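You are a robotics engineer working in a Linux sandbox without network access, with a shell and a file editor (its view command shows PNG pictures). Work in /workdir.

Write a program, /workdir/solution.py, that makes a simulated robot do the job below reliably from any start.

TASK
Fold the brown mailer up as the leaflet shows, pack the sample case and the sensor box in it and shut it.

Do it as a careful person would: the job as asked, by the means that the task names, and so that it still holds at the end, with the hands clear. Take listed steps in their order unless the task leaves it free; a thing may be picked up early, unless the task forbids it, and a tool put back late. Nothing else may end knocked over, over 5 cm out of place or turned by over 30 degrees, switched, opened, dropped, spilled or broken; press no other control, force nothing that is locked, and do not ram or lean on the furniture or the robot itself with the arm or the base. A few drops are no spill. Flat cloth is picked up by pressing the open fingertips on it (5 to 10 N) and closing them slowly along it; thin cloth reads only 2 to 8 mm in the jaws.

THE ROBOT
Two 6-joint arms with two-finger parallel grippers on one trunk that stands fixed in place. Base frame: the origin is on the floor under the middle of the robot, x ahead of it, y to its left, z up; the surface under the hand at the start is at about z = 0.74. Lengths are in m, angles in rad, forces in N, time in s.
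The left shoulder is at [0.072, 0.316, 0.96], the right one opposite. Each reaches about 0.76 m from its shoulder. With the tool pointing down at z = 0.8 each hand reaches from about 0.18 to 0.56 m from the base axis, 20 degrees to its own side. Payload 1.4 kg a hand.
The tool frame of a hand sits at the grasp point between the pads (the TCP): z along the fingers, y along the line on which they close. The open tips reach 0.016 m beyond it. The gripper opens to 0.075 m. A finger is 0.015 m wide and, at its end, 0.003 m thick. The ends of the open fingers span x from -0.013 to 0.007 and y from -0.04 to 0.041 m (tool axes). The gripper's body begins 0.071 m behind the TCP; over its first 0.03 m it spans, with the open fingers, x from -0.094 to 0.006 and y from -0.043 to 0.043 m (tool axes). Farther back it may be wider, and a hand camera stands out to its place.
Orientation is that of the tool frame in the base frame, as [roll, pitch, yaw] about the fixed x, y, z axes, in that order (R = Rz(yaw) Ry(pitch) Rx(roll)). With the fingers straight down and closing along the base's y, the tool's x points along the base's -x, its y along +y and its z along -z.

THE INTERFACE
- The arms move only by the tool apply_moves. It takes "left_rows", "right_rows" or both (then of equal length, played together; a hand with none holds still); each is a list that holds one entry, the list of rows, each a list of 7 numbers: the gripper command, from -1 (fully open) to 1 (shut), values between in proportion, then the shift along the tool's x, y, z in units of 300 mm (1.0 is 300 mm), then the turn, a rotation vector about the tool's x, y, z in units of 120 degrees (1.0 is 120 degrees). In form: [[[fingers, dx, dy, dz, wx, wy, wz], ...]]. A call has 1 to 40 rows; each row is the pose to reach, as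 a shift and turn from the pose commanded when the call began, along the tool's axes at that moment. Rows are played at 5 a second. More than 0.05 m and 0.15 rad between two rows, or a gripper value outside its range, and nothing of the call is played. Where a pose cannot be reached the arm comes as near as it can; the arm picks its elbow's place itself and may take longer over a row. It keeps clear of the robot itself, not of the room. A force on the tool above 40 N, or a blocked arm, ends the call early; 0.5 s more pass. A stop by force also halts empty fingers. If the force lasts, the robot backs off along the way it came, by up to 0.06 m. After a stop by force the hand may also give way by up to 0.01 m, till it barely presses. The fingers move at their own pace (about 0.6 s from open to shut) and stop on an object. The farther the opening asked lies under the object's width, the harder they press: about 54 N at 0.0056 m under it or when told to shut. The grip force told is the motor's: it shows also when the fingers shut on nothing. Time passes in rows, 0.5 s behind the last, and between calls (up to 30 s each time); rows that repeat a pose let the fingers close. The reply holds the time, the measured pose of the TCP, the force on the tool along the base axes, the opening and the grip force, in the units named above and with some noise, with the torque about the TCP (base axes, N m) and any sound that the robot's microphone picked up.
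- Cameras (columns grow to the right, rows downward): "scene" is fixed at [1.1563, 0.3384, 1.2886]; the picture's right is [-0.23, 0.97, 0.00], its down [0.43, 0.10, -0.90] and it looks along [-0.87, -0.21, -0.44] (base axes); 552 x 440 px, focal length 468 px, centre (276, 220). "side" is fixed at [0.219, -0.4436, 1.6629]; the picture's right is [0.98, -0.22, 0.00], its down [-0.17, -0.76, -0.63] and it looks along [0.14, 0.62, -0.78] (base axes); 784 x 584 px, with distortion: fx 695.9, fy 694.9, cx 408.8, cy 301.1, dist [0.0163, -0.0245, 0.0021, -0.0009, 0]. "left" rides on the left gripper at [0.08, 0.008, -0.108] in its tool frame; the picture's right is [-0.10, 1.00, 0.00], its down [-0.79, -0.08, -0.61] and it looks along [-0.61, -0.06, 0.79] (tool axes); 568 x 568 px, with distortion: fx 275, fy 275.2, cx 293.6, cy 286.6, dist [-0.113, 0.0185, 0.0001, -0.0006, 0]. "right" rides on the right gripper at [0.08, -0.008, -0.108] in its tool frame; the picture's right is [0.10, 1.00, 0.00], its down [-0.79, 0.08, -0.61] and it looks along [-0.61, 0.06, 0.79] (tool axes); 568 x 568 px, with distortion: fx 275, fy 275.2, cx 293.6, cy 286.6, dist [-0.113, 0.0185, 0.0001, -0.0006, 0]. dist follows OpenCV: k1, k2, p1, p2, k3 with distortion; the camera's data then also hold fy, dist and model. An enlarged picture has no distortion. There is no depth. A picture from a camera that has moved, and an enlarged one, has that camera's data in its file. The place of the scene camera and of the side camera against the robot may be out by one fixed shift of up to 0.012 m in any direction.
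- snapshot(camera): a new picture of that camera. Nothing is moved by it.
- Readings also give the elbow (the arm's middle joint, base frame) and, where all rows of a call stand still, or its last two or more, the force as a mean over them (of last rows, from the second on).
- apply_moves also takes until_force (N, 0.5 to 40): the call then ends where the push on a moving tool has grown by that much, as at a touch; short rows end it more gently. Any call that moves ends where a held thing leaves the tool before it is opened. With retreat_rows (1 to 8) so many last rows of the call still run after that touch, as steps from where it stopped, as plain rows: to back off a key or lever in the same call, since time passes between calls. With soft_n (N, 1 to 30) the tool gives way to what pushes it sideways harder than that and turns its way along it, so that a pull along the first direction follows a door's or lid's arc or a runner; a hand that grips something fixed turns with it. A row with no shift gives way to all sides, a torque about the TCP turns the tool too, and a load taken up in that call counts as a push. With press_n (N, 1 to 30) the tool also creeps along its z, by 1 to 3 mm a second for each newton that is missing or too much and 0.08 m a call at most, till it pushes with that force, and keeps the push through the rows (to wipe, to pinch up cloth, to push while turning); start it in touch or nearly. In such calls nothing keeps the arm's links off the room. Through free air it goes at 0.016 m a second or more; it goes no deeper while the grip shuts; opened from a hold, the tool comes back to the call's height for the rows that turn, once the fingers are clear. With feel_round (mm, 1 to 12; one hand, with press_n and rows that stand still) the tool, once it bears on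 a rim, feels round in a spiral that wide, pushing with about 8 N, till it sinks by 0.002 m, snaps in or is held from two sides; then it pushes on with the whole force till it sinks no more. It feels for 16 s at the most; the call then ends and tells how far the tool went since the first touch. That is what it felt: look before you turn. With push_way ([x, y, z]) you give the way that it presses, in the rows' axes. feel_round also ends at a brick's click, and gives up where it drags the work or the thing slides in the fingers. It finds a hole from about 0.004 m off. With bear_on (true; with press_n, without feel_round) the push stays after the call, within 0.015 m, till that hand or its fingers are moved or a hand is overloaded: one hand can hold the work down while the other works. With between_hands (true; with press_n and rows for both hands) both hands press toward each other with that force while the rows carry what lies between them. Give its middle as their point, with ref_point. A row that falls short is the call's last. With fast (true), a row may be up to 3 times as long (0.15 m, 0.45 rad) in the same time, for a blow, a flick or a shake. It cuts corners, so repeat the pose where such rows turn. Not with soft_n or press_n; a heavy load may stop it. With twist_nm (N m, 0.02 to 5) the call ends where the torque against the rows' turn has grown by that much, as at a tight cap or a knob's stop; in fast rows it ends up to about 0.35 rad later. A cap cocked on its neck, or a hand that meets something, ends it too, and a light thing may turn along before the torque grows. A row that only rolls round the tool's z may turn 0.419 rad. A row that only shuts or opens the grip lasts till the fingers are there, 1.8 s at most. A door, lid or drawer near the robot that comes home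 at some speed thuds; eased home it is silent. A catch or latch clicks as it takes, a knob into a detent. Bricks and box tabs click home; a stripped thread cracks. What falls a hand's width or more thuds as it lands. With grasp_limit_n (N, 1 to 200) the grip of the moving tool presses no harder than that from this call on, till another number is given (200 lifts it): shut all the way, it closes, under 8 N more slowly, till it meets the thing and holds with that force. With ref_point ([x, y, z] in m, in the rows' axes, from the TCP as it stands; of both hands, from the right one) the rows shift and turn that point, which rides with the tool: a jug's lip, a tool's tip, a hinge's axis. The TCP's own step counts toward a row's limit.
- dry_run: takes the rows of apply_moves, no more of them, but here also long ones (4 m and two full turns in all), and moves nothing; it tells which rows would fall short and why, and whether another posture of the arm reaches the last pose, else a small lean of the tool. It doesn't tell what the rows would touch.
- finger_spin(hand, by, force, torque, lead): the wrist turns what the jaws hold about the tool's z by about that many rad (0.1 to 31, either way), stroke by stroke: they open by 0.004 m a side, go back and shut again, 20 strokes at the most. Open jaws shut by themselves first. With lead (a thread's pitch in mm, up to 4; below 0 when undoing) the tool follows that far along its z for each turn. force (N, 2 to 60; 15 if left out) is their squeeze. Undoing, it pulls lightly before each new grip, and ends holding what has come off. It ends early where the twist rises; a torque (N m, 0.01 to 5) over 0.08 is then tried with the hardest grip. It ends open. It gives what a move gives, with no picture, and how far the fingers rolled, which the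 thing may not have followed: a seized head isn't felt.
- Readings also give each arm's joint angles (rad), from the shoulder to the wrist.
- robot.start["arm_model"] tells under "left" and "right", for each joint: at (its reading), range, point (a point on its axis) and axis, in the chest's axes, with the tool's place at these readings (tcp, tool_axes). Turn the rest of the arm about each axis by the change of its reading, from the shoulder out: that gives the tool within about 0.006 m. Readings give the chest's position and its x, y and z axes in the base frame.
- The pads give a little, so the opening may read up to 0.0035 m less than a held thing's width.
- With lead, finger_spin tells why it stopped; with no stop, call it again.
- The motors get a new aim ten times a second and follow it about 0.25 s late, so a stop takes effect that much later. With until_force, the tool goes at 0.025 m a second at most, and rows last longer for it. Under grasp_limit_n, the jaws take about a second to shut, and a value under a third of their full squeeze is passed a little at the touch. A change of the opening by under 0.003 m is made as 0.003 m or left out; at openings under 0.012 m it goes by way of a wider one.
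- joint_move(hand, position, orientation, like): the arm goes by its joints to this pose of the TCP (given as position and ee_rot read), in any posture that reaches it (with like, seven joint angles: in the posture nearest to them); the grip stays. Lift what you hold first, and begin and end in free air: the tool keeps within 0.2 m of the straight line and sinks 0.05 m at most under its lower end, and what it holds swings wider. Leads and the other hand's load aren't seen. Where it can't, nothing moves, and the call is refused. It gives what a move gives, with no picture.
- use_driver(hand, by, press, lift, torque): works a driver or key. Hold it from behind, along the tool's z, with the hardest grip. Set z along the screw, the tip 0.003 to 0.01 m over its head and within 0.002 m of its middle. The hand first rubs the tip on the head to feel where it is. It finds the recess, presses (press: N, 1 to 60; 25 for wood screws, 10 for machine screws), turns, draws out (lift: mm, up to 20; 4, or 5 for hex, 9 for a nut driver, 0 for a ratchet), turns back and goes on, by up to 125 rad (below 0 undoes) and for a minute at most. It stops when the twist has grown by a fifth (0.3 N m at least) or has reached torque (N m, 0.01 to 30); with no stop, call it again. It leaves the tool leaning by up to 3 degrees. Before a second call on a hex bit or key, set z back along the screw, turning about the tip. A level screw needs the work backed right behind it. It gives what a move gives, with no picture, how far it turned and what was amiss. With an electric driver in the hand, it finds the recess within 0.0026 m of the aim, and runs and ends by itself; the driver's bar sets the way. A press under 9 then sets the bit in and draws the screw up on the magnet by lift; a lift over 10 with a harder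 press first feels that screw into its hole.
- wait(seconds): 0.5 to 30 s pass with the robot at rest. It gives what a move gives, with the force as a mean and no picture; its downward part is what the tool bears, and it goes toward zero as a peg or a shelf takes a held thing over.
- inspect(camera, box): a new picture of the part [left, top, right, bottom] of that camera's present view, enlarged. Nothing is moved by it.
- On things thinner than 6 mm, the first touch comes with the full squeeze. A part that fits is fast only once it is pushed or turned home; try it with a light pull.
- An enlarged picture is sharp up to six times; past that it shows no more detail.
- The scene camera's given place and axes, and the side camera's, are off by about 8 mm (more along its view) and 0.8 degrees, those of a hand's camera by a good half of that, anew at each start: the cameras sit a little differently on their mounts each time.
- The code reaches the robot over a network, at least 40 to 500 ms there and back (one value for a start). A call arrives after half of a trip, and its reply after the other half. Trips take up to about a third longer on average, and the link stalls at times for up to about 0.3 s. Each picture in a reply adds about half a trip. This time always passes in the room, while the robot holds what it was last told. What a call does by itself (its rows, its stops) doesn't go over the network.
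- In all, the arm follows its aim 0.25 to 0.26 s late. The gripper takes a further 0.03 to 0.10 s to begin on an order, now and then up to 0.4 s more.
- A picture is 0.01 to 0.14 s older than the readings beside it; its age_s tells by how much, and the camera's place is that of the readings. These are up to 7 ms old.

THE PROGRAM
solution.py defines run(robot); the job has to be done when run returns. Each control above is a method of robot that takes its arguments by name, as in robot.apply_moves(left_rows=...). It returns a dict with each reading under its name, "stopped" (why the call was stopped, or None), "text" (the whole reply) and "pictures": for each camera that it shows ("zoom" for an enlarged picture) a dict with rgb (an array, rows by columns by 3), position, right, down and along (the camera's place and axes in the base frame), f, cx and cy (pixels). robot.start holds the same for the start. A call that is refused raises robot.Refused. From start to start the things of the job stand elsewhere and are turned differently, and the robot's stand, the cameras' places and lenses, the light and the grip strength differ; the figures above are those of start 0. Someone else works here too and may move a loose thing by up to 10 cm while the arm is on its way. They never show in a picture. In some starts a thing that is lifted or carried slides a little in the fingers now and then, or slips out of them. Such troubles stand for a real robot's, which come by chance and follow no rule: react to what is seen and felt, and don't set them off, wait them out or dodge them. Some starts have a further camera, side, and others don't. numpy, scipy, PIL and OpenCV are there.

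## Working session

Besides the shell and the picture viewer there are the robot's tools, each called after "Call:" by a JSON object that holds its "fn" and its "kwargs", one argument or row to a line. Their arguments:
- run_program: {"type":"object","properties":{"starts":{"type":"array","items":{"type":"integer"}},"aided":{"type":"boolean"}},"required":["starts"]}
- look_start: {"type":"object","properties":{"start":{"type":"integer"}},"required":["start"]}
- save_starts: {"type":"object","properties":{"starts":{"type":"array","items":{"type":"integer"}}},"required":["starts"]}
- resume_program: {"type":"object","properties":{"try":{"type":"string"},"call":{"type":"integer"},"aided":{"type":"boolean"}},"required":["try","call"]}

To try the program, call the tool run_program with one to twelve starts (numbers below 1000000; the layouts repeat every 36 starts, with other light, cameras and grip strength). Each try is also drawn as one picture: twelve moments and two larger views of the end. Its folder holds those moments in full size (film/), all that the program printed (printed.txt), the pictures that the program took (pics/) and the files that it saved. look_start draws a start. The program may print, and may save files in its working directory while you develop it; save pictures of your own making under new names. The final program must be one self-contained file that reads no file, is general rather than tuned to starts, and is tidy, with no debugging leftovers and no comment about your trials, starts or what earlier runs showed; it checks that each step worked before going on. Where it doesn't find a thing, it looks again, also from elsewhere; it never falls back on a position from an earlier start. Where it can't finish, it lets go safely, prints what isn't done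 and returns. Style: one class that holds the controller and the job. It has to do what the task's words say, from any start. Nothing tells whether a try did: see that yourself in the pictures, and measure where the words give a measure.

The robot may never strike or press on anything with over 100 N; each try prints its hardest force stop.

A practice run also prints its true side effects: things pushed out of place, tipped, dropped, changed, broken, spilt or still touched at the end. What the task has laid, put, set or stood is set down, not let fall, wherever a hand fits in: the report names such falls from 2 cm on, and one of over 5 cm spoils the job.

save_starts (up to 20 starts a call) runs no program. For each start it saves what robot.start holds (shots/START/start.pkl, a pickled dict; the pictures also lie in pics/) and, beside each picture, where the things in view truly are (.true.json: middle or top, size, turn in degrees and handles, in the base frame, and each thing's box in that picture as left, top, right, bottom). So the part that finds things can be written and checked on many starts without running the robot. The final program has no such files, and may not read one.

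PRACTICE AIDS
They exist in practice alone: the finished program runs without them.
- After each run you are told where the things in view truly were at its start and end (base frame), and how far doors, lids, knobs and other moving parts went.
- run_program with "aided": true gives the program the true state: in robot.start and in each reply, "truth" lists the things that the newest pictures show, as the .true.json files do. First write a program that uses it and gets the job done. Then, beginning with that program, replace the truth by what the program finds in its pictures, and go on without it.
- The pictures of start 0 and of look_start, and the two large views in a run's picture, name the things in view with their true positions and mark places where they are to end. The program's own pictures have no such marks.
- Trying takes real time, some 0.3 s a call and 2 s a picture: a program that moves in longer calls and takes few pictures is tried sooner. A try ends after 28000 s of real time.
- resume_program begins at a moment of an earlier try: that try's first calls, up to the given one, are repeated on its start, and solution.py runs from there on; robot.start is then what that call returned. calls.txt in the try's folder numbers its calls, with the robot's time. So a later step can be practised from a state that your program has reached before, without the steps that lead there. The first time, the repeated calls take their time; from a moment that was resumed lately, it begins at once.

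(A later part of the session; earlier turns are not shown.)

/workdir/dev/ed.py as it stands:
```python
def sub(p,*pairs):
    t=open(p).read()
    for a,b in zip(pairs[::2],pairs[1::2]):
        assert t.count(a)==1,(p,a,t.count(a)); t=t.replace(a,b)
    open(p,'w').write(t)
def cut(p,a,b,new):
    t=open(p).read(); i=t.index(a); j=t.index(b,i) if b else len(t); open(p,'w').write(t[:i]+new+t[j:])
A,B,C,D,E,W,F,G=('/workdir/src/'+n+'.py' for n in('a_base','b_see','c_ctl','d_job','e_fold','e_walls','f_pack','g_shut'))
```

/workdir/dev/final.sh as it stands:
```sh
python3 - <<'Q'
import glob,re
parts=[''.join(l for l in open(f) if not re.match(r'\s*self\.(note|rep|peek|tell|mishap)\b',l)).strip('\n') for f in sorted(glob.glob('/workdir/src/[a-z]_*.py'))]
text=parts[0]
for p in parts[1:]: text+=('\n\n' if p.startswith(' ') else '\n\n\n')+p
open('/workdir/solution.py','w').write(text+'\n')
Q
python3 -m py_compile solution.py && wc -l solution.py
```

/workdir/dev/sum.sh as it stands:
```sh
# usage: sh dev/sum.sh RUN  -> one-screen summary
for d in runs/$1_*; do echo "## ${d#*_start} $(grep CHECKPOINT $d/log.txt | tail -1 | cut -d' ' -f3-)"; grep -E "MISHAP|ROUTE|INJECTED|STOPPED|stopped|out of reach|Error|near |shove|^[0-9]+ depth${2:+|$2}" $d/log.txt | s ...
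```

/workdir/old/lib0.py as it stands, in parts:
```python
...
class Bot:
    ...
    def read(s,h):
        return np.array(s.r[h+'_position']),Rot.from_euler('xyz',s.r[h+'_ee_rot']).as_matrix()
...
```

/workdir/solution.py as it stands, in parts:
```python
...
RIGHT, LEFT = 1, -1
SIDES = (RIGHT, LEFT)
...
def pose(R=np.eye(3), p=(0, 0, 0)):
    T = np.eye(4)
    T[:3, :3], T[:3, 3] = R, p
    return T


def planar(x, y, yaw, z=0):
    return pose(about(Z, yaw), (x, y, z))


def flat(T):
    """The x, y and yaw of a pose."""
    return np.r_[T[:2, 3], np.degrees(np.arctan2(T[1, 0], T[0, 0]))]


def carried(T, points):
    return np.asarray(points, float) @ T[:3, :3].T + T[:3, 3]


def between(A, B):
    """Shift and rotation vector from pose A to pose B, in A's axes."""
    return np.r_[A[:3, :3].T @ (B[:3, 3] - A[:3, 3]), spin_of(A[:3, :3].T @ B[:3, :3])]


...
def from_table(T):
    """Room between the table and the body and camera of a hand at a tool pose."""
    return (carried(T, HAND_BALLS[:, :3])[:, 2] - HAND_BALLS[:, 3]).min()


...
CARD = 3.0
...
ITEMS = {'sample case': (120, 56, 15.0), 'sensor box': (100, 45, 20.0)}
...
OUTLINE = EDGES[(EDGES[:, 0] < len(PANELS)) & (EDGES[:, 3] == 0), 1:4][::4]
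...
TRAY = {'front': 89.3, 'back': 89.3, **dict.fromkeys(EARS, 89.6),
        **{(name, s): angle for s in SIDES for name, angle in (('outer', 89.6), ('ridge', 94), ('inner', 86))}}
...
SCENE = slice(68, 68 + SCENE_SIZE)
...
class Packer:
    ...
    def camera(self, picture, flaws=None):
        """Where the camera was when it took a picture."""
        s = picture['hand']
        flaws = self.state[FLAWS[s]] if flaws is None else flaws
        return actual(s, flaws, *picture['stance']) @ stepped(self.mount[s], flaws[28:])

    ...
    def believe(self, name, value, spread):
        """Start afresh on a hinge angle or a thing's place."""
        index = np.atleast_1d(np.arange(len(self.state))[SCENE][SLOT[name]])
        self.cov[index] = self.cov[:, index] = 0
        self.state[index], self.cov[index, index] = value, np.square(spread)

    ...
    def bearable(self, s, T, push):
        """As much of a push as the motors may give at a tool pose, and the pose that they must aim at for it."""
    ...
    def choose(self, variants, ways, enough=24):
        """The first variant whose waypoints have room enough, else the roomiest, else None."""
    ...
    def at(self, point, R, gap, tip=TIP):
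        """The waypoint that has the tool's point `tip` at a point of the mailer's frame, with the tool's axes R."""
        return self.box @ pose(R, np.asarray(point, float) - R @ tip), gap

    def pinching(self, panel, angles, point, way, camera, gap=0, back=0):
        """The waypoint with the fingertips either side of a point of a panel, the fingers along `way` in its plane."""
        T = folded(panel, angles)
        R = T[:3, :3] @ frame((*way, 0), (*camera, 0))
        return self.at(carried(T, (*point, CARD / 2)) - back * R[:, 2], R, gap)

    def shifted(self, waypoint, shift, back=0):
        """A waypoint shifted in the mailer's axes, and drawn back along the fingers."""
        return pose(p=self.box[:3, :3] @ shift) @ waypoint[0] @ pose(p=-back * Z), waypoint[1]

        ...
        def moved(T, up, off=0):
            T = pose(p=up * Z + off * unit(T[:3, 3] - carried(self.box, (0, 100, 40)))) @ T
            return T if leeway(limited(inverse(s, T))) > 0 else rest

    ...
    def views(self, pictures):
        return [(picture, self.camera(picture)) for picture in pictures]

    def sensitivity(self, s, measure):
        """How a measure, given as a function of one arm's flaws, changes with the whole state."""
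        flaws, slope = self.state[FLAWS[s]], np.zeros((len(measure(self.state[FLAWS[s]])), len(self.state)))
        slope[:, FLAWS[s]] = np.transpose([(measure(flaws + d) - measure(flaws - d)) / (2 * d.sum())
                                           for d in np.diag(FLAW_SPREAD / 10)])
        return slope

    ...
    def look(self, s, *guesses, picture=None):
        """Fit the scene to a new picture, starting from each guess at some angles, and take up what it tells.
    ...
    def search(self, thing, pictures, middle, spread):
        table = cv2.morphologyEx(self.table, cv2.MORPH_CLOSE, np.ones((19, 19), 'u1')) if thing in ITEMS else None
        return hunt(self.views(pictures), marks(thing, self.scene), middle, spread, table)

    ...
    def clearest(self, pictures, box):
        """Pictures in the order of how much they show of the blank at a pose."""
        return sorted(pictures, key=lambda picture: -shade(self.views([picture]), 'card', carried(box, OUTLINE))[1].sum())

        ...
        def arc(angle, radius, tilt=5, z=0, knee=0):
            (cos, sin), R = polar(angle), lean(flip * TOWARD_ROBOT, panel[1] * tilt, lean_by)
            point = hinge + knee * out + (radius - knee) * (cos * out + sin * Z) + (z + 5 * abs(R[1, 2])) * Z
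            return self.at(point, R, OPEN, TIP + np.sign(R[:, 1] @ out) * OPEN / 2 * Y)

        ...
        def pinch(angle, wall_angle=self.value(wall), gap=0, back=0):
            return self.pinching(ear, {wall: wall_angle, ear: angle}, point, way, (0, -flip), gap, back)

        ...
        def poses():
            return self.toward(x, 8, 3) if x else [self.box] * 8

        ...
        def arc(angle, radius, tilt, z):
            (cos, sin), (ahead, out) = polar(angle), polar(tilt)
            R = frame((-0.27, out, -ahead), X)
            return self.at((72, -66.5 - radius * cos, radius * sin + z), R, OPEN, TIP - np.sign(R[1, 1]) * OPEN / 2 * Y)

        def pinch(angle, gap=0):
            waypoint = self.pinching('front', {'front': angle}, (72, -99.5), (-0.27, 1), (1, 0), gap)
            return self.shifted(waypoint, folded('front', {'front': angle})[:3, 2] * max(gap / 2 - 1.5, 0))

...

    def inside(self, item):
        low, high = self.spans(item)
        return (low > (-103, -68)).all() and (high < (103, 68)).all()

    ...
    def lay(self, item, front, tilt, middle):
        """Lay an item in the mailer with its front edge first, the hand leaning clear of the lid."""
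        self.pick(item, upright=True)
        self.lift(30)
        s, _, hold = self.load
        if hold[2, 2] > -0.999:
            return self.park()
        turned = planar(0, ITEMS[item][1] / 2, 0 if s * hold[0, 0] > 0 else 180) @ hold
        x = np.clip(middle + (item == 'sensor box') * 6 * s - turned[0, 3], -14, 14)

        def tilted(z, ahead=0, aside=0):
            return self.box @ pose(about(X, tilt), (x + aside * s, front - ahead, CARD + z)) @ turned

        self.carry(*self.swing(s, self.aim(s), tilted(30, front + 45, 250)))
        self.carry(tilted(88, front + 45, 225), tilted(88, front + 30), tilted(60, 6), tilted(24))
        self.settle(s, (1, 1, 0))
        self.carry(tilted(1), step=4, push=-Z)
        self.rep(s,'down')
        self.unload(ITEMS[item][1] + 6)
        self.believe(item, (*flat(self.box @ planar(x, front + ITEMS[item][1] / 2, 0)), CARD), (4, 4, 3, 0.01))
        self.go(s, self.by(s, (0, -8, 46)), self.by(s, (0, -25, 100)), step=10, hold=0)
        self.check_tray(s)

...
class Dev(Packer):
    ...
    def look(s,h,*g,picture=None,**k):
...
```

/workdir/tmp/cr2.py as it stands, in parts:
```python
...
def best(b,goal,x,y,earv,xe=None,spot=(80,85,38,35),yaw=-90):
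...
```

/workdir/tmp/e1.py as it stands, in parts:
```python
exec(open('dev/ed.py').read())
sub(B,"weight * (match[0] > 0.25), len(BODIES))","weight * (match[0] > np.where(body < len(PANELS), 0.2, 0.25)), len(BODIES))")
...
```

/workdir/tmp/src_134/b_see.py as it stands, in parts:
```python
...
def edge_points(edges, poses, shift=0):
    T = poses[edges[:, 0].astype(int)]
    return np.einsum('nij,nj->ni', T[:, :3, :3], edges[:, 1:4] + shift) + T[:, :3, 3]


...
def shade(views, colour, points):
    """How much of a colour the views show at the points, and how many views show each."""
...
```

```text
truly, parts that move: brown mailer left front ear turns from 90 (shut) to 0 (open) degrees: -0 at the start, -0 to 131.4 on the way, 89.6 at the end; brown mailer front wall turns from 90 (shut) to 0 (open) degrees: 0 at the start, -0.1 to 92 on the way, 89.2 at the end; brown mailer left outer wall turns from 90 (shut) to 0 (open) degrees: 0 at the start, 0 to 109.3 on the way, 89.6 at the end; brown mailer left wall top turns from 90 (shut) to 0 (open) degrees: 0 at the start, 0 to 99.1 on the way, 93 at the end; brown mailer left inner wall turns from 90 (shut) to 0 (open) degrees: 0 at the start, 0 to 109.8 on the way, 86.4 at the end; brown mailer left back ear turns from 90 (shut) to 0 (open) degrees: 0 at the start, 0 to 128 on the way, 89.6 at the end; brown mailer right front ear turns from 90 (shut) to 0 (open) degrees: -0 at the start, -0 to 131.6 on the way, 89.6 at the end; brown mailer back wall turns from 90 (shut) to 0 (open) degrees: -0 at the start, -0.5 to 92 on the way, 91.2 at the end
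Trying again to pack the things: the sensor box slipped out.
The mailer is folded, packed and shut.

start 154: the program ran to its end; ended at 901 s after 395 calls; force stops 0; side effects: none; picture: runs/135_start154/film.png
truly, at the start (base frame, m): brown mailer middle [0.363, 0.046, 0.741], turned -61.0 degrees; sample case middle [0.341, 0.342, 0.749], turned -8.0 degrees; brown mailer inside top [0.367, 0.048, 0.743], turned -61.0 degrees; sensor box middle [0.374, -0.322, 0.75], turned -145.0 degrees; brown mailer left back ear middle [0.385, 0.211, 0.741], turned to 0.0 degrees (shut 90.0, open 0.0); brown mailer left outer wall middle [0.296, 0.17, 0.741], turned to 0.0 degrees (shut 90.0, open 0.0); brown mailer left wall top middle [0.279, 0.201, 0.741], turned to 0.0 degrees (shut 90.0, open 0.0); brown mailer left inner wall middle [0.262, 0.232, 0.741], turned to 0.0 degrees (shut 90.0, open 0.0); brown mailer left lid wing middle [0.479, 0.247, 0.741], turned to 0.0 degrees (shut 90.0, open 0.0); brown mailer back wall middle [0.45, 0.093, 0.741], turned to -0.0 degrees (shut 90.0, open 0.0); brown mailer left front ear middle [0.213, 0.118, 0.741], turned to -0.0 degrees (shut 90.0, open 0.0); brown mailer front wall middle [0.276, -0.001, 0.741], turned to 0.0 degrees (shut 90.0, open 0.0); brown mailer right front ear middle [0.342, -0.119, 0.741], turned to -0.0 degrees (shut 90.0, open 0.0); brown mailer lid middle [0.536, 0.14, 0.741], turned to -0.0 degrees (shut 90.0, open 0.0); brown mailer right outer wall middle [0.43, -0.078, 0.741], turned to 0.0 degrees (shut 90.0, open 0.0); brown mailer right wall top middle [0.448, -0.11, 0.741], turned to 0.0 degrees (shut 90.0, open 0.0)
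truly, at the end (base frame, m): brown mailer middle [0.4, -0.008, 0.741], turned -88.0 degrees; sample case middle [0.381, -0.012, 0.752], turned -87.0 degrees; brown mailer inside top [0.404, -0.008, 0.743], turned -88.0 degrees; sensor box middle [0.437, -0.01, 0.753], turned -89.0 degrees; brown mailer right wall top middle [0.403, -0.113, 0.806], turned to 93.1 degrees (shut 90.0, open 0.0); brown mailer left wall top middle [0.398, 0.098, 0.806], turned to 93.0 degrees (shut 90.0, open 0.0); brown mailer right outer wall middle [0.403, -0.116, 0.774], turned to 89.6 degrees (shut 90.0, open 0.0); brown mailer right front ear middle [0.366, -0.114, 0.773], turned to 89.6 degrees (shut 90.0, open 0.0); brown mailer right lid wing middle [0.403, -0.105, 0.78], turned to 89.1 degrees (shut 90.0, open 0.0); brown mailer right inner wall middle [0.403, -0.109, 0.774], turned to 86.2 degrees (shut 90.0, open 0.0); brown mailer left outer wall middle [0.397, 0.101, 0.774], turned to 89.6 degrees (shut 90.0, open 0.0); brown mailer right back ear middle [0.439, -0.112, 0.772], turned to 89.6 degrees (shut 90.0, open 0.0); brown mailer left front ear middle [0.361, 0.096, 0.773], turned to 89.6 degrees (shut 90.0, open 0.0); brown mailer left lid wing middle [0.397, 0.09, 0.78], turned to 89.1 degrees (shut 90.0, open 0.0); brown mailer left inner wall middle [0.398, 0.094, 0.774], turned to 86.4 degrees (shut 90.0, open 0.0); brown mailer left back ear middle [0.433, 0.098, 0.772], turned to 89.6 degrees (shut 90.0, open 0.0)
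truly, parts that move: brown mailer left back ear turns from 90 (shut) to 0 (open) degrees: 0 at the start, 0 to 129.8 on the way, 89.6 at the end; brown mailer left outer wall turns from 90 (shut) to 0 (open) degrees: 0 at the start, 0 to 110.2 on the way, 89.6 at the end; brown mailer left wall top turns from 90 (shut) to 0 (open) degrees: 0 at the start, 0 to 98.9 on the way, 93 at the end; brown mailer left inner wall turns from 90 (shut) to 0 (open) degrees: 0 at the start, 0 to 105.6 on the way, 86.4 at the end; brown mailer left lid wing turns from 90 (shut) to 0 (open) degrees: 0 at the start, -0.5 to 94.1 on the way, 89.1 at the end; brown mailer back wall turns from 90 (shut) to 0 (open) degrees: -0 at the start, -0 to 92 on the way, 91.2 at the end; brown mailer left front ear turns from 90 (shut) to 0 (open) degrees: -0 at the start, -0 to 131.9 on the way, 89.6 at the end; brown mailer front wall turns from 90 (shut) to 0 (open) degrees: 0 at the start, -0.1 to 92 on the way, 89.2 at the end
The mailer is folded, packed and shut.

start 155: the program ran to its end; ended at 965 s after 397 calls; force stops 0; side effects: none; picture: runs/135_start155/film.png
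truly, at the start (base frame, m): brown mailer middle [0.374, 0.139, 0.741], turned -111.0 degrees; sample case middle [0.532, 0.398, 0.749], turned -174.0 degrees; brown mailer inside top [0.377, 0.138, 0.743], turned -111.0 degrees; sensor box middle [0.441, -0.214, 0.75], turned 60.0 degrees; brown mailer right inner wall middle [0.298, -0.059, 0.741], turned to 0.0 degrees (shut 90.0, open 0.0); brown mailer right wall top middle [0.311, -0.026, 0.741], turned to 0.0 degrees (shut 90.0, open 0.0); brown mailer right outer wall middle [0.324, 0.008, 0.741], turned to 0.0 degrees (shut 90.0, open 0.0); brown mailer right front ear middle [0.234, 0.048, 0.741], turned to -0.0 degrees (shut 90.0, open 0.0); brown mailer right back ear middle [0.417, -0.021, 0.741], turned to 0.0 degrees (shut 90.0, open 0.0); brown mailer front wall middle [0.281, 0.175, 0.741], turned to 0.0 degrees (shut 90.0, open 0.0); brown mailer back wall middle [0.466, 0.104, 0.741], turned to -0.0 degrees (shut 90.0, open 0.0); brown mailer right lid wing middle [0.515, -0.044, 0.741], turned to 0.0 degrees (shut 90.0, open 0.0); brown mailer left front ear middle [0.33, 0.3, 0.741], turned to -0.0 degrees (shut 90.0, open 0.0); brown mailer lid middle [0.557, 0.07, 0.741], turned to -0.0 degrees (shut 90.0, open 0.0); brown mailer left inner wall middle [0.449, 0.338, 0.741], turned to 0.0 degrees (shut 90.0, open 0.0); brown mailer left outer wall middle [0.424, 0.271, 0.741], turned to 0.0 degrees (shut 90.0, open 0.0)
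truly, at the end (base frame, m): brown mailer middle [0.4, -0.008, 0.741], turned -86.0 degrees; sample case middle [0.384, -0.014, 0.752], turned 94.0 degrees; brown mailer inside top [0.404, -0.008, 0.743], turned -86.0 degrees; sensor box middle [0.437, -0.015, 0.753], turned -86.0 degrees; brown mailer right wall top middle [0.407, -0.113, 0.806], turned to 93.4 degrees (shut 90.0, open 0.0); brown mailer left wall top middle [0.394, 0.097, 0.806], turned to 93.0 degrees (shut 90.0, open 0.0); brown mailer right front ear middle [0.37, -0.115, 0.773], turned to 89.6 degrees (shut 90.0, open 0.0); brown mailer right outer wall middle [0.407, -0.117, 0.774], turned to 89.6 degrees (shut 90.0, open 0.0); brown mailer right lid wing middle [0.406, -0.106, 0.78], turned to 89.1 degrees (shut 90.0, open 0.0); brown mailer right inner wall middle [0.406, -0.109, 0.774], turned to 86.0 degrees (shut 90.0, open 0.0); brown mailer left outer wall middle [0.393, 0.1, 0.774], turned to 89.6 degrees (shut 90.0, open 0.0); brown mailer right back ear middle [0.442, -0.111, 0.772], turned to 89.6 degrees (shut 90.0, open 0.0); brown mailer left lid wing middle [0.394, 0.089, 0.78], turned to 89.1 degrees (shut 90.0, open 0.0); brown mailer left front ear middle [0.357, 0.094, 0.773], turned to 89.6 degrees (shut 90.0, open 0.0); brown mailer left inner wall middle [0.394, 0.093, 0.774], turned to 86.4 degrees (shut 90.0, open 0.0); brown mailer left back ear middle [0.429, 0.099, 0.772], turned to 89.6 degrees (shut 90.0, open 0.0)
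truly, parts that move: brown mailer right inner wall turns from 90 (shut) to 0 (open) degrees: 0 at the start, 0 to 109.8 on the way, 86 at the end; brown mailer right wall top turns from 90 (shut) to 0 (open) degrees: 0 at the start, 0 to 99.1 on the way, 93.4 at the end; brown mailer right outer wall turns from 90 (shut) to 0 (open) degrees: 0 at the start, 0 to 110 on the way, 89.6 at the end; brown mailer right front ear turns from 90 (shut) to 0 (open) degrees: -0 at the start, -0 to 133 on the way, 89.6 at the end; brown mailer right back ear turns from 90 (shut) to 0 (open) degrees: 0 at the start, 0 to 131.1 on the way, 89.6 at the end; brown mailer front wall turns from 90 (shut) to 0 (open) degrees: 0 at the start, 0 to 92 on the way, 89.2 at the end; brown mailer back wall turns from 90 (shut) to 0 (open) degrees: -0 at the start, -0 to 92 on the way, 91.2 at the end; brown mailer right lid wing turns from 90 (shut) to 0 (open) degrees: 0 at the start, -0.5 to 95.2 on the way, 89.1 at the end
The mailer is folded, packed and shut.

start 156: the program ran to its end; ended at 853 s after 393 calls; force stops 0; side effects: none; picture: runs/135_start156/film.png
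truly, at the start (base frame, m): brown mailer middle [0.394, 0.183, 0.741], turned -57.0 degrees; sample case middle [0.486, 0.523, 0.749], turned -7.0 degrees; brown mailer inside top [0.397, 0.186, 0.743], turned -57.0 degrees; sensor box middle [0.362, -0.11, 0.75], turned 92.0 degrees; brown mailer right front ear middle [0.386, 0.017, 0.741], turned to -0.0 degrees (shut 90.0, open 0.0); brown mailer front wall middle [0.311, 0.129, 0.741], turned to 0.0 degrees (shut 90.0, open 0.0); brown mailer right outer wall middle [0.471, 0.066, 0.741], turned to 0.0 degrees (shut 90.0, open 0.0); brown mailer right wall top middle [0.491, 0.036, 0.741], turned to 0.0 degrees (shut 90.0, open 0.0); brown mailer left front ear middle [0.238, 0.242, 0.741], turned to -0.0 degrees (shut 90.0, open 0.0); brown mailer right inner wall middle [0.51, 0.006, 0.741], turned to 0.0 degrees (shut 90.0, open 0.0); brown mailer left inner wall middle [0.277, 0.361, 0.741], turned to 0.0 degrees (shut 90.0, open 0.0); brown mailer left wall top middle [0.296, 0.331, 0.741], turned to 0.0 degrees (shut 90.0, open 0.0); brown mailer left outer wall middle [0.316, 0.301, 0.741], turned to 0.0 degrees (shut 90.0, open 0.0); brown mailer right back ear middle [0.55, 0.125, 0.741], turned to 0.0 degrees (shut 90.0, open 0.0); brown mailer back wall middle [0.477, 0.238, 0.741], turned to -0.0 degrees (shut 90.0, open 0.0); brown mailer left back ear middle [0.401, 0.35, 0.741], turned to 0.0 degrees (shut 90.0, open 0.0)
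truly, at the end (base frame, m): brown mailer middle [0.4, -0.004, 0.741], turned -87.0 degrees; sample case middle [0.387, -0.023, 0.752], turned -86.0 degrees; brown mailer inside top [0.404, -0.004, 0.743], turned -87.0 degrees; sensor box middle [0.439, -0.012, 0.753], turned -86.0 degrees; brown mailer right wall top middle [0.405, -0.109, 0.806], turned to 93.0 degrees (shut 90.0, open 0.0); brown mailer left wall top middle [0.395, 0.101, 0.806], turned to 93.0 degrees (shut 90.0, open 0.0); brown mailer right outer wall middle [0.405, -0.113, 0.774], turned to 89.6 degrees (shut 90.0, open 0.0); brown mailer right front ear middle [0.368, -0.111, 0.773], turned to 89.6 degrees (shut 90.0, open 0.0); brown mailer right lid wing middle [0.404, -0.102, 0.78], turned to 89.1 degrees (shut 90.0, open 0.0); brown mailer right inner wall middle [0.405, -0.106, 0.774], turned to 86.3 degrees (shut 90.0, open 0.0); brown mailer left outer wall middle [0.395, 0.104, 0.774], turned to 89.6 degrees (shut 90.0, open 0.0); brown mailer left lid wing middle [0.395, 0.093, 0.78], turned to 89.1 degrees (shut 90.0, open 0.0); brown mailer left front ear middle [0.358, 0.099, 0.773], turned to 89.6 degrees (shut 90.0, open 0.0); brown mailer left inner wall middle [0.395, 0.097, 0.774], turned to 86.4 degrees (shut 90.0, open 0.0); brown mailer right back ear middle [0.441, -0.108, 0.772], turned to 89.6 degrees (shut 90.0, open 0.0); brown mailer left back ear middle [0.431, 0.102, 0.772], turned to 89.6 degrees (shut 90.0, open 0.0)
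truly, parts that move: brown mailer right front ear turns from 90 (shut) to 0 (open) degrees: -0 at the start, -0 to 127 on the way, 89.6 at the end; brown mailer front wall turns from 90 (shut) to 0 (open) degrees: 0 at the start, -0.3 to 92 on the way, 89.2 at the end; brown mailer right outer wall turns from 90 (shut) to 0 (open) degrees: 0 at the start, 0 to 109.5 on the way, 89.6 at the end; brown mailer right wall top turns from 90 (shut) to 0 (open) degrees: 0 at the start, 0 to 99.8 on the way, 93 at the end; brown mailer left front ear turns from 90 (shut) to 0 (open) degrees: -0 at the start, -0 to 130.8 on the way, 89.6 at the end; brown mailer right inner wall turns from 90 (shut) to 0 (open) degrees: 0 at the start, 0 to 108.8 on the way, 86.3 at the end; brown mailer left inner wall turns from 90 (shut) to 0 (open) degrees: 0 at the start, 0 to 108.2 on the way, 86.4 at the end; brown mailer left wall top turns from 90 (shut) to 0 (open) degrees: 0 at the start, 0 to 99.9 on the way, 93 at the end
The mailer is folded, packed and shut.

start 157: the program ran to its end; ended at 927 s after 416 calls; force stops 0; side effects: none; picture: runs/135_start157/film.png
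truly, at the start (base frame, m): brown mailer middle [0.413, 0.074, 0.741], turned -113.0 degrees; sample case middle [0.65, 0.413, 0.749], turned -91.0 degrees; brown mailer inside top [0.417, 0.073, 0.743], turned -113.0 degrees; sensor box middle [0.486, -0.326, 0.75], turned 124.0 degrees; brown mailer right inner wall middle [0.33, -0.121, 0.741], turned to 0.0 degrees (shut 90.0, open 0.0); brown mailer right wall top middle [0.344, -0.089, 0.741], turned to 0.0 degrees (shut 90.0, open 0.0); brown mailer right outer wall middle [0.358, -0.056, 0.741], turned to 0.0 degrees (shut 90.0, open 0.0); brown mailer right front ear middle [0.27, -0.012, 0.741], turned to -0.0 degrees (shut 90.0, open 0.0); brown mailer right back ear middle [0.45, -0.088, 0.741], turned to 0.0 degrees (shut 90.0, open 0.0); brown mailer right lid wing middle [0.548, -0.115, 0.741], turned to 0.0 degrees (shut 90.0, open 0.0); brown mailer front wall middle [0.322, 0.113, 0.741], turned to 0.0 degrees (shut 90.0, open 0.0); brown mailer back wall middle [0.504, 0.036, 0.741], turned to -0.0 degrees (shut 90.0, open 0.0); brown mailer lid middle [0.594, -0.002, 0.741], turned to -0.0 degrees (shut 90.0, open 0.0); brown mailer left front ear middle [0.376, 0.237, 0.741], turned to -0.0 degrees (shut 90.0, open 0.0); brown mailer left inner wall middle [0.496, 0.27, 0.741], turned to 0.0 degrees (shut 90.0, open 0.0); brown mailer left wall top middle [0.482, 0.237, 0.741], turned to 0.0 degrees (shut 90.0, open 0.0)
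truly, at the end (base frame, m): brown mailer middle [0.4, -0.004, 0.741], turned -89.0 degrees; sample case middle [0.383, -0.009, 0.752], turned 94.0 degrees; brown mailer inside top [0.404, -0.004, 0.743], turned -89.0 degrees; sensor box middle [0.436, -0.009, 0.753], turned -87.0 degrees; brown mailer right wall top middle [0.402, -0.109, 0.806], turned to 93.1 degrees (shut 90.0, open 0.0); brown mailer left wall top middle [0.397, 0.101, 0.806], turned to 93.5 degrees (shut 90.0, open 0.0); brown mailer right outer wall middle [0.402, -0.112, 0.774], turned to 89.6 degrees (shut 90.0, open 0.0); brown mailer right front ear middle [0.365, -0.11, 0.773], turned to 89.6 degrees (shut 90.0, open 0.0); brown mailer right lid wing middle [0.402, -0.101, 0.78], turned to 89.1 degrees (shut 90.0, open 0.0); brown mailer right inner wall middle [0.402, -0.105, 0.774], turned to 86.3 degrees (shut 90.0, open 0.0); brown mailer left outer wall middle [0.397, 0.105, 0.774], turned to 89.6 degrees (shut 90.0, open 0.0); brown mailer left front ear middle [0.36, 0.1, 0.773], turned to 89.6 degrees (shut 90.0, open 0.0); brown mailer left lid wing middle [0.397, 0.094, 0.78], turned to 89.1 degrees (shut 90.0, open 0.0); brown mailer right back ear middle [0.438, -0.108, 0.772], turned to 89.6 degrees (shut 90.0, open 0.0); brown mailer left inner wall middle [0.397, 0.098, 0.774], turned to 85.9 degrees (shut 90.0, open 0.0); brown mailer left back ear middle [0.433, 0.102, 0.772], turned to 89.6 degrees (shut 90.0, open 0.0)
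truly, parts that move: brown mailer right inner wall turns from 90 (shut) to 0 (open) degrees: 0 at the start, 0 to 106.7 on the way, 86.3 at the end; brown mailer right wall top turns from 90 (shut) to 0 (open) degrees: 0 at the start, 0 to 98.2 on the way, 93.1 at the end; brown mailer right outer wall turns from 90 (shut) to 0 (open) degrees: 0 at the start, 0 to 111 on the way, 89.6 at the end; brown mailer right front ear turns from 90 (shut) to 0 (open) degrees: -0 at the start, -0 to 132.4 on the way, 89.6 at the end; brown mailer right back ear turns from 90 (shut) to 0 (open) degrees: 0 at the start, 0 to 130 on the way, 89.6 at the end; brown mailer right lid wing turns from 90 (shut) to 0 (open) degrees: 0 at the start, 0 to 92.9 on the way, 89.1 at the end; brown mailer front wall turns from 90 (shut) to 0 (open) degrees: 0 at the start, -0.1 to 92 on the way, 89.2 at the end; brown mailer back wall turns from 90 (shut) to 0 (open) degrees: -0 at the start, -0 to 92 on the way, 91.2 at the end
The mailer is folded, packed and shut.

start 158: the program ran to its end; ended at 935 s after 401 calls; force stops 0; side effects: none; picture: runs/135_start158/film.png
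truly, at the start (base frame, m): brown mailer middle [0.366, 0.078, 0.741], turned -94.0 degrees; sample case middle [0.484, 0.337, 0.749], turned -36.0 degrees; brown mailer inside top [0.37, 0.078, 0.743], turned -94.0 degrees; sensor box middle [0.458, -0.275, 0.75], turned -55.0 degrees; brown mailer left inner wall middle [0.382, 0.29, 0.741], turned to 0.0 degrees (shut 90.0, open 0.0); brown mailer left front ear middle [0.279, 0.22, 0.741], turned to -0.0 degrees (shut 90.0, open 0.0); brown mailer left wall top middle [0.379, 0.255, 0.741], turned to 0.0 degrees (shut 90.0, open 0.0); brown mailer right inner wall middle [0.349, -0.133, 0.741], turned to 0.0 degrees (shut 90.0, open 0.0); brown mailer left outer wall middle [0.376, 0.219, 0.741], turned to 0.0 degrees (shut 90.0, open 0.0); brown mailer right wall top middle [0.352, -0.098, 0.741], turned to 0.0 degrees (shut 90.0, open 0.0)
truly, at the end (base frame, m): brown mailer middle [0.399, -0.004, 0.741], turned -88.0 degrees; sample case middle [0.383, -0.012, 0.752], turned -86.0 degrees; brown mailer inside top [0.403, -0.004, 0.743], turned -88.0 degrees; sensor box middle [0.437, -0.015, 0.753], turned 94.0 degrees; brown mailer right wall top middle [0.403, -0.109, 0.806], turned to 93.1 degrees (shut 90.0, open 0.0); brown mailer left wall top middle [0.395, 0.101, 0.806], turned to 92.9 degrees (shut 90.0, open 0.0); brown mailer right outer wall middle [0.403, -0.112, 0.774], turned to 89.6 degrees (shut 90.0, open 0.0); brown mailer right front ear middle [0.366, -0.11, 0.773], turned to 89.6 degrees (shut 90.0, open 0.0); brown mailer right lid wing middle [0.402, -0.101, 0.78], turned to 89.1 degrees (shut 90.0, open 0.0); brown mailer right inner wall middle [0.403, -0.105, 0.774],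 turned to 86.2 degrees (shut 90.0, open 0.0); brown mailer left outer wall middle [0.395, 0.104, 0.774], turned to 89.6 degrees (shut 90.0, open 0.0); brown mailer left lid wing middle [0.395, 0.093, 0.78], turned to 89.1 degrees (shut 90.0, open 0.0); brown mailer left front ear middle [0.358, 0.1, 0.773], turned to 89.6 degrees (shut 90.0, open 0.0); brown mailer left inner wall middle [0.395, 0.097, 0.774], turned to 86.4 degrees (shut 90.0, open 0.0); brown mailer left back ear middle [0.431, 0.102, 0.772], turned to 89.6 degrees (shut 90.0, open 0.0); brown mailer lid middle [0.399, -0.004, 0.804], turned to 90.9 degrees (shut 90.0, open 0.0)
truly, parts that move: brown mailer left inner wall turns from 90 (shut) to 0 (open) degrees: 0 at the start, 0 to 110.3 on the way, 86.4 at the end; brown mailer left front ear turns from 90 (shut) to 0 (open) degrees: -0 at the start, -0 to 131.3 on the way, 89.6 at the end; brown mailer left wall top turns from 90 (shut) to 0 (open) degrees: 0 at the start, 0 to 99.1 on the way, 92.9 at the end; brown mailer right inner wall turns from 90 (shut) to 0 (open) degrees: 0 at the start, 0 to 111.7 on the way, 86.2 at the end; brown mailer left outer wall turns from 90 (shut) to 0 (open) degrees: 0 at the start, 0 to 108.6 on the way, 89.6 at the end; brown mailer right wall top turns from 90 (shut) to 0 (open) degrees: 0 at the start, 0 to 98.8 on the way, 93.1 at the end; brown mailer right outer wall turns from 90 (shut) to 0 (open) degrees: 0 at the start, 0 to 108.6 on the way, 89.6 at the end; brown mailer right back ear turns from 90 (shut) to 0 (open) degrees: 0 at the start, 0 to 129.2 on the way, 89.6 at the end
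The mailer is folded, packed and shut.

start 214: the program ran to its end; ended at 1027 s after 400 calls; force stops 0; side effects: none; picture: runs/135_start214/film.png
truly, at the start (base frame, m): brown mailer middle [0.372, 0.141, 0.741], turned -177.0 degrees; sample case middle [0.402, 0.397, 0.749], turned -155.0 degrees; brown mailer inside top [0.372, 0.137, 0.743], turned -177.0 degrees; sensor box middle [0.594, -0.283, 0.75], turned 33.0 degrees; brown mailer tuck flap middle [0.388, -0.149, 0.741], turned to -0.0 degrees (shut 90.0, open 0.0); brown mailer right front ear middle [0.231, 0.231, 0.741], turned to -0.0 degrees (shut 90.0, open 0.0); brown mailer right lid wing middle [0.262, -0.063, 0.741], turned to 0.0 degrees (shut 90.0, open 0.0); brown mailer front wall middle [0.366, 0.24, 0.741], turned to 0.0 degrees (shut 90.0, open 0.0); brown mailer lid middle [0.383, -0.055, 0.741], turned to 0.0 degrees (shut 90.0, open 0.0)
truly, at the end (base frame, m): brown mailer middle [0.4, -0.009, 0.741], turned -88.0 degrees; sample case middle [0.383, -0.016, 0.752], turned 93.0 degrees; brown mailer inside top [0.404, -0.009, 0.743], turned -88.0 degrees; sensor box middle [0.436, -0.018, 0.753], turned 93.0 degrees; brown mailer right wall top middle [0.404, -0.114, 0.806], turned to 93.2 degrees (shut 90.0, open 0.0); brown mailer left wall top middle [0.396, 0.096, 0.806], turned to 93.0 degrees (shut 90.0, open 0.0); brown mailer right outer wall middle [0.404, -0.117, 0.774], turned to 89.6 degrees (shut 90.0, open 0.0); brown mailer right front ear middle [0.367, -0.115, 0.773], turned to 89.6 degrees (shut 90.0, open 0.0); brown mailer right lid wing middle [0.403, -0.106, 0.78], turned to 89.1 degrees (shut 90.0, open 0.0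); brown mailer right inner wall middle [0.404, -0.11, 0.774], turned to 86.2 degrees (shut 90.0, open 0.0); brown mailer left outer wall middle [0.395, 0.099, 0.774], turned to 89.6 degrees (shut 90.0, open 0.0); brown mailer right back ear middle [0.44, -0.113, 0.772], turned to 89.6 degrees (shut 90.0, open 0.0); brown mailer left lid wing middle [0.396, 0.088, 0.78], turned to 89.1 degrees (shut 90.0, open 0.0); brown mailer left front ear middle [0.359, 0.095, 0.773], turned to 89.6 degrees (shut 90.0, open 0.0); brown mailer left inner wall middle [0.396, 0.092, 0.774], turned to 86.4 degrees (shut 90.0, open 0.0); brown mailer left back ear middle [0.431, 0.097, 0.772], turned to 89.6 degrees (shut 90.0, open 0.0)
truly, parts that move: brown mailer tuck flap turns from 90 (shut) to 0 (open) degrees: -0 at the start, -0 to 125.7 on the way, 88.8 at the end; brown mailer right front ear turns from 90 (shut) to 0 (open) degrees: -0 at the start, -0 to 132 on the way, 89.6 at the end; brown mailer right lid wing turns from 90 (shut) to 0 (open) degrees: 0 at the start, 0 to 92.7 on the way, 89.1 at the end; brown mailer front wall turns from 90 (shut) to 0 (open) degrees: 0 at the start, 0 to 92 on the way, 89.2 at the end; brown mailer lid turns from 90 (shut) to 0 (open) degrees: 0 at the start, -0.6 to 90.9 on the way, 90.9 at the end; brown mailer left lid wing turns from 90 (shut) to 0 (open) degrees: 0 at the start, 0 to 94.8 on the way, 89.1 at the end; brown mailer back wall turns from 90 (shut) to 0 (open) degrees: -0 at the start, -0 to 91.6 on the way, 91.2 at the end; brown mailer right back ear turns from 90 (shut) to 0 (open) degrees: 0 at the start, 0 to 132.6 on the way, 89.6 at the end
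The mailer is folded, packed and shut.
```

```bash
cd /workdir && rm -rf tmp/src_135 && cp -r src tmp/src_135 && sh dev/final.sh && cp solution.py tmp/final_135.py; H=7 sh dev/sum.sh 135 "EASED|ANEW" | grep -v depth | cut -c1-130; for d in runs/13[145]_start*; do echo -n "${d#*_start}:"; awk '/== latch/{printf " |"} /== pack/{printf " P"} /== tuck/{printf " T"} /heard/{n=gsub(/click/,"click"); printf " %s", (n? n : $NF)}' $d/log.txt; echo -n "; "; done
```

```text
2243 solution.py
## 144 work t 929.9 real 1154 cpu 60
## 146 work t 1008.6 real 1219 cpu 65
## 149 work t 1003.2 real 1201 cpu 66
## 150 work t 1013.7 real 1214 cpu 59
## 151 work t 900.2 real 1125 cpu 71
## 153 work t 1179.2 real 1350 cpu 95
315 > stopped in row 1 (right hand): the held thing left the tool; the commanded pose is now the measured one
337 MISHAP the sensor box slipped out [pack, stow, lay, carry]
## 154 work t 899.2 real 1144 cpu 70
## 155 work t 963.9 real 1179 cpu 89
## 156 work t 852.1 real 1009 cpu 51
## 157 work t 926.0 real 1128 cpu 70
59 sensor box near [521. -279.7 122.3] 1.04
## 158 work t 933.0 real 1109 cpu 52
296 sample case near [484.1 349. 327.5] 0.9
## 214 work t 1025.5 real 1262 cpu 106
46 shove [371. 141.5 -176.8]
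51 shoved l err [3.5 -11.6 1.9] gap 0.0 box[369. 50. -163.]
116: | 2 | 2 P T T; 125: | 2 | 2 P T; 126: | 2 | 2 P T; 129: | 2 | 2 P T; 133: | 2 | 2 P T; 134: | 2; 135: | 2 | 2 P T; 136: | 2 | 2 P T; 137: | 2 | 2 P T; 138: | 2 | 2 P T; 139: | 2 | 2 P T; 140: | 2 | 2 P T; 141: | 2 | 2 P T; 142: | 2 | 2 P T; 145: | 2 | 2 P T; 147: | 2 | 2 P T; 148: | 2 | 2 P T; 152: | 2 | 2 P T; 167: | 2 | 2 P T; 168: | 2 | 2 P T; 169: | 2 | 2 P T; 171: | 2 | 2 P T; 176: | 2 | 2 P T; 178: | 2 | 2 P T; 144: | 2 | 2 P T; 146: | 2 | 2 P T; 149: | 2 | 2 P T; 150: | 2 | 2 P T; 151: | 2 | 2 P T; 153: | 2 | 2 P P T; 154: | 2 | 2 P T; 155: | 2 | 2 P T; 156: | 2 | 2 P T; 157: | 2 | 2 P T; 158: | 2 | 2 P T; 214: | 2 | 2 P T; 
```

```bash
cd /workdir && python3 - <<'Q'
import ast,re,collections
src=open('solution.py').read(); t=ast.parse(src)
words=collections.Counter(re.findall(r'[A-Za-z_]\w*',src))
for n in ast.walk(t):
    if isinstance(n,(ast.FunctionDef,ast.ClassDef)) and words[n.name]<2: print('unused def',n.name)
    if isinstance(n,ast.FunctionDef):
        loads={x.id for x in ast.walk(n) if isinstance(x,ast.Name) and isinstance(x.ctx,ast.Load)}
        stores={x.id for x in ast.walk(n) if isinstance(x,ast.Name) and isinstance(x.ctx,ast.Store)}|{a.arg for a in n.args.args}
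        u=stores-loads-{'_','self'}
        if u: print(n.name,'unused',u)
for n in t.body:
    if isinstance(n,ast.Assign):
        for x in ast.walk(n.targets[0]):
            if isinstance(x,ast.Name) and words[x.id]<2: print('unused const',x.id)
    if isinstance(n,ast.Import):
        for a in n.names:
            if words[a.asname or a.name]<2: print('unused import',a.name)
L=src.split('\n'); print(len(L),'lines; longest',max(map(len,L)),'over120:',sum(len(l)>120 for l in L),'over125:',sum(len(l)>125 for l in L))
print([ (i+1,l.strip()[:80]) for i,l in enumerate(L) if re.search(r'truth|note\(|debug|start \d|trial|open\(|pickle|TODO|self\.tell',l)])
Q
sed -n 1,28p solution.py; grep -n "^ *#" solution.py | grep -v -- "-----" | cut -c1-150
```

```text
unused def run
unused def __init__
2244 lines; longest 128 over120: 23 over125: 6
[]
"""Fold the brown mailer, pack the sample case and the sensor box in it, and shut it.

Lengths are in mm and z counts from the table top. Hinge angles, yaws and leans are in degrees.
The mailer's frame lies in the middle of its floor, x to the right and y toward the lid.
A side s is +1 for the right hand or the mailer's right half, and -1 for the left.
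"""
import contextlib
import itertools
import operator
import re

import cv2
import numpy as np

RIGHT, LEFT = 1, -1
SIDES = (RIGHT, LEFT)
NAME = {RIGHT: 'right', LEFT: 'left'}
TABLE = 740.0
X, Y, Z = np.eye(3)
by_score = operator.itemgetter(0)


# ---------------------------------------------------------------- poses

def unit(v):
    v = np.asarray(v, float)
    return v / np.linalg.norm(v, axis=-1, keepdims=True)

109:# What the motors do not read, as mean and spread: joint offsets, sag per N m, backlash, shift and
110:# turn of the shoulder, link lengths, shift and turn of the camera on its mount.
252:# The scene is one vector: the mailer's x, y and yaw, its hinge angles, each item's x, y, yaw and z,
253:# and how far the mailer has tipped onto its lid.
331:# Panels that are creased while the blank lies flat: a point on the hinge, how far out the edge is,
332:# the radius, tilt and end of the finger's sweep, the push on the edge, and the angle that the panel springs back to.
646:            # Whatever its flaws, an arm reads true to a few mm in the middle of its range.
```

```bash
cd /workdir && grep -nE '^.{121,}$' src/[a-z]_*.py | grep -vE ':\s*self\.(note|rep|peek|tell|mishap)'
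```

```text
src/a_base.py:329:         *[[side_wall(s, *angles) for angles in ((0, 0), (23, 0), (48, 9), (48, 27), (48, 54), (90, 90))] for s in SIDES],
src/b_see.py:74:    way, across = edge_points(edges, poses, edges[:, 4:7]) - points, edge_points(edges, poses, edges[:, 7:] * Z) - points
src/b_see.py:246:        places = np.vstack([best, np.repeat(best, 25, 0) + rng.normal(size=(25 * len(best), 3)) * [size, size, size / 2]])
src/b_see.py:254:    window = cv2.resize(picture['rgb'][top:top + 76, left:left + 64, 0], None, fx=4, fy=4, interpolation=cv2.INTER_CUBIC)
src/c_ctl.py:32:            self.learn(s, lambda flaws: actual(s, flaws, q, np.zeros(6), NO_PUSH)[:3, 3], (419, -274 * s, 150), (2, 2, 1.5))
src/c_ctl.py:321:        for vias in ([], [moved(start, 50)], [moved(goal, 50)], *detours, [rest], [moved(start, 70), rest, moved(goal, 70)]):
src/c_ctl.py:409:        slope = np.vstack([self.sensitivity(picture['hand'], lambda flaws: between(camera, self.camera(picture, flaws))),
src/c_ctl.py:420:        """Try the mailer at some places, then each loose fold at all its angles, and keep what fits the pictures best."""
src/c_ctl.py:464:                                    and other[-2][part] @ other[-1][part] > 0.6 * max(other[-2][part].sum(), 8)]], key=by_score)
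src/c_ctl.py:474:        seen = {name: share if amount > 6 and found > 0.44 else None for name, amount, share in zip(BODIES, shown, quality)}
src/d_job.py:66:        return sorted(pictures, key=lambda picture: -shade(self.views([picture]), 'card', carried(box, OUTLINE))[1].sum())
src/d_job.py:85:            if min([self.look(s, picture=picture)['mailer'] for picture in self.clearest(pictures, self.box)][:2]) > 0.6:
src/d_job.py:169:        way = self.choose(itertools.starmap(raking, itertools.product((25, 35, 45, 55, 65), (90, -90))), lambda way: {s: way})
src/e_fold.py:11:            return {s: [(pose(p=45 * Z) @ waypoint[0], 0), waypoint, (self.bearable(s, waypoint[0], -28 * Z)[1], 0)], -s: busy}
src/e_fold.py:200:                offers.append((count / (1 + 3 * cramped) - (not raised) * min(2, count / 3), ear, s, pinch, angle, count))
src/e_walls.py:23:        pinch = self.choose((pinch for pinch in pinches if from_table(pinch(ear_to, goal)[0]) > 6), lambda pinch: {RIGHT: [
src/e_walls.py:82:                return arc(35, 80, 10, 50), arc(35, 78, 25, 15), arc(30, 70, 25, 2), arc(28, 55, 25, 2), arc(25, 45, 25, 2)
src/e_walls.py:117:        return self.at((107 * s, -gap / 2 - 2, 60 + height), R, gap, np.array([-28, -np.sign(R[1, 1]) * (gap / 2 + 2), -11]))
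src/f_pack.py:14:                ways = {s: [beside(s, 35), *self.along([beside(s, 0), beside(s, 35)], 2 * [poses[count - 1]])] for s in SIDES}
src/f_pack.py:92:        self.believe(item, (*flat(self.box @ planar((left + right) / 2, back - ITEMS[item][1] / 2, 0)), CARD), (3, 5, 4, 0.01))
src/f_pack.py:110:        self.believe(item, (*flat(self.box @ planar((left + right) / 2, (front + back) / 2 + 10, 0)), CARD), (3, 7, 4, 0.01))
src/g_shut.py:32:        return self.pinching(('wing', s), {**TRAY, 'lid': lid, ('wing', s): angle}, (144 * s, 215.4), way, (0, -1), gap, back)
src/g_shut.py:135:        self.go(RIGHT, *[self.on_lid(angle, 105, 0, 0, 0) for angle in (lid, 90)], push=-16 * Z, late=True, step=5, hold=4)
```

```bash
cd /workdir && python3 - <<'Q'
exec(open('dev/ed.py').read())
sub(A,"(48, 54), (90, 90))] for s in SIDES],","(48, 54), (90, 90))]\n           for s in SIDES],")
sub(B,"    way, across = edge_points(edges, poses, edges[:, 4:7]) - points, edge_points(edges, poses, edges[:, 7:] * Z) - points",
"    way, across = (edge_points(edges, poses, offset) - points for offset in (edges[:, 4:7], edges[:, 7:] * Z))",
"        places = np.vstack([best, np.repeat(best, 25, 0) + rng.normal(size=(25 * len(best), 3)) * [size, size, size / 2]])",
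"        scatter = rng.normal(size=(25 * len(best), 3)) * [size, size, size / 2]\n        places = np.vstack([best, np.repeat(best, 25, 0) + scatter])",
"None, fx=4, fy=4, interpolation=cv2.INTER_CUBIC)","None, fx=4, fy=4,\n                        interpolation=cv2.INTER_CUBIC)")
sub(C,"NO_PUSH)[:3, 3], (419, -274 * s, 150), (2, 2, 1.5))","NO_PUSH)[:3, 3],\n                       (419, -274 * s, 150), (2, 2, 1.5))",
"*detours, [rest], [moved(start, 70), rest, moved(goal, 70)]):","*detours,\n                     [rest], [moved(start, 70), rest, moved(goal, 70)]):",
"        slope = np.vstack([self.sensitivity(picture['hand'], lambda flaws: between(camera, self.camera(picture, flaws))),\n                           np.eye(len(self.state))[SCENE]])",
"        slope = self.sensitivity(picture['hand'], lambda flaws: between(camera, self.camera(picture, flaws)))\n        slope = np.vstack([slope, np.eye(len(self.state))[SCENE]])",
"then each loose fold at all its angles, and keep what fits the pictures best.","then each loose fold at all its angles, and keep what fits best.",
"max(other[-2][part].sum(), 8)]], key=by_score)","max(other[-2][part].sum(), 8)]],\n                           key=by_score)",
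"        seen = {name: share if amount > 6 and found > 0.44 else None for name,","        seen = {name: share if amount > 6 and found > 0.44 else None\n                for name,")
sub(D,"        return sorted(pictures, key=lambda picture: -shade(self.views([picture]), 'card', carried(box, OUTLINE))[1].sum())",
"        outline = carried(box, OUTLINE)\n        return sorted(pictures, key=lambda picture: -shade(self.views([picture]), 'card', outline)[1].sum())",
"            if min([self.look(s, picture=picture)['mailer'] for picture in self.clearest(pictures, self.box)][:2]) > 0.6:",
"            shares = [self.look(s, picture=picture)['mailer'] for picture in self.clearest(pictures, self.box)]\n            if min(shares[:2]) > 0.6:",
"        way = self.choose(itertools.starmap(raking, itertools.product((25, 35, 45, 55, 65), (90, -90))), lambda way: {s: way})",
"        ways = itertools.starmap(raking, itertools.product((25, 35, 45, 55, 65), (90, -90)))\n        way = self.choose(ways, lambda way: {s: way})")
sub(E,"            return {s: [(pose(p=45 * Z) @ waypoint[0], 0), waypoint, (self.bearable(s, waypoint[0], -28 * Z)[1], 0)], -s: busy}",
"            beyond = self.bearable(s, waypoint[0], -28 * Z)[1], 0\n            return {s: [self.shifted(waypoint, 45 * Z), waypoint, beyond], -s: busy}",
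"                offers.append((count / (1 + 3 * cramped) - (not raised) * min(2, count / 3), ear, s, pinch, angle, count))",
"                merit = count / (1 + 3 * cramped) - (not raised) * min(2, count / 3)\n                offers.append((merit, ear, s, pinch, angle, count))")
sub(W,"        pinch = self.choose((pinch for pinch in pinches if from_table(pinch(ear_to, goal)[0]) > 6), lambda pinch: {RIGHT: [",
"        pinches = [pinch for pinch in pinches if from_table(pinch(ear_to, goal)[0]) > 6]\n        pinch = self.choose(pinches, lambda pinch: {RIGHT: [",
"                return arc(35, 80, 10, 50), arc(35, 78, 25, 15), arc(30, 70, 25, 2), arc(28, 55, 25, 2), arc(25, 45, 25, 2)",
"                return (arc(35, 80, 10, 50), arc(35, 78, 25, 15), arc(30, 70, 25, 2), arc(28, 55, 25, 2),\n                        arc(25, 45, 25, 2))",
"        return self.at((107 * s, -gap / 2 - 2, 60 + height), R, gap, np.array([-28, -np.sign(R[1, 1]) * (gap / 2 + 2), -11]))",
"        edge = np.array([-28, -np.sign(R[1, 1]) * (gap / 2 + 2), -11])\n        return self.at((107 * s, -gap / 2 - 2, 60 + height), R, gap, edge)")
sub(F,"2 * [poses[count - 1]])] for s in SIDES}","2 * [poses[count - 1]])]\n                        for s in SIDES}",
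"    def inside(self, item):","""    def put(self, item, x, y, spread):
        \"\"\"Take an item to lie square on the mailer's floor, its middle at x, y.\"\"\"
        self.believe(item, (*flat(self.box @ planar(x, y, 0)), CARD), (*spread, 0.01))

    def inside(self, item):""",
"self.believe(item, (*flat(self.box @ planar((left + right) / 2, back - ITEMS[item][1] / 2, 0)), CARD), (3, 5, 4, 0.01))","self.put(item, (left + right) / 2, back - ITEMS[item][1] / 2, (3, 5, 4))",
"self.believe(item, (*flat(self.box @ planar((left + right) / 2, (front + back) / 2 + 10, 0)), CARD), (3, 7, 4, 0.01))","self.put(item, (left + right) / 2, (front + back) / 2 + 10, (3, 7, 4))",
"self.believe(item, (*flat(self.box @ planar(x, front + ITEMS[item][1] / 2, 0)), CARD), (4, 4, 3, 0.01))","self.put(item, x, front + ITEMS[item][1] / 2, (4, 4, 3))")
sub(G,"        return self.pinching(('wing', s), {**TRAY, 'lid': lid, ('wing', s): angle}, (144 * s, 215.4), way, (0, -1), gap, back)",
"        angles = {**TRAY, 'lid': lid, ('wing', s): angle}\n        return self.pinching(('wing', s), angles, (144 * s, 215.4), way, (0, -1), gap, back)",
"for angle in (lid, 90)], push=-16 * Z, late=True, step=5, hold=4)","for angle in (lid, 90)],\n                push=-16 * Z, late=True, step=5, hold=4)")
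Q
sh dev/final.sh; awk 'length>120' solution.py | wc -l; sed -n 70,77p src/b_see.py; cp solution.py tmp/final_136.py; rm -rf tmp/src_136; cp -r src tmp/src_136
```

```text
2265 solution.py
0
    edges, points = EDGES[keep], points[keep]
    keep = (1 - cast(poses, eye, points)[0]) * np.linalg.norm(points - eye, axis=1) < 1.0
    edges, points = edges[keep], points[keep]
    uv = pixels(picture, camera, points)
    way, across = (edge_points(edges, poses, offset) - points for offset in (edges[:, 4:7], edges[:, 7:] * Z))
    along = pixels(picture, camera, points + way) - uv
    normal = unit(along + 1e-9) @ [[0, 1], [-1, 0]]
    aside = unit(np.cross(points - eye, way))
```

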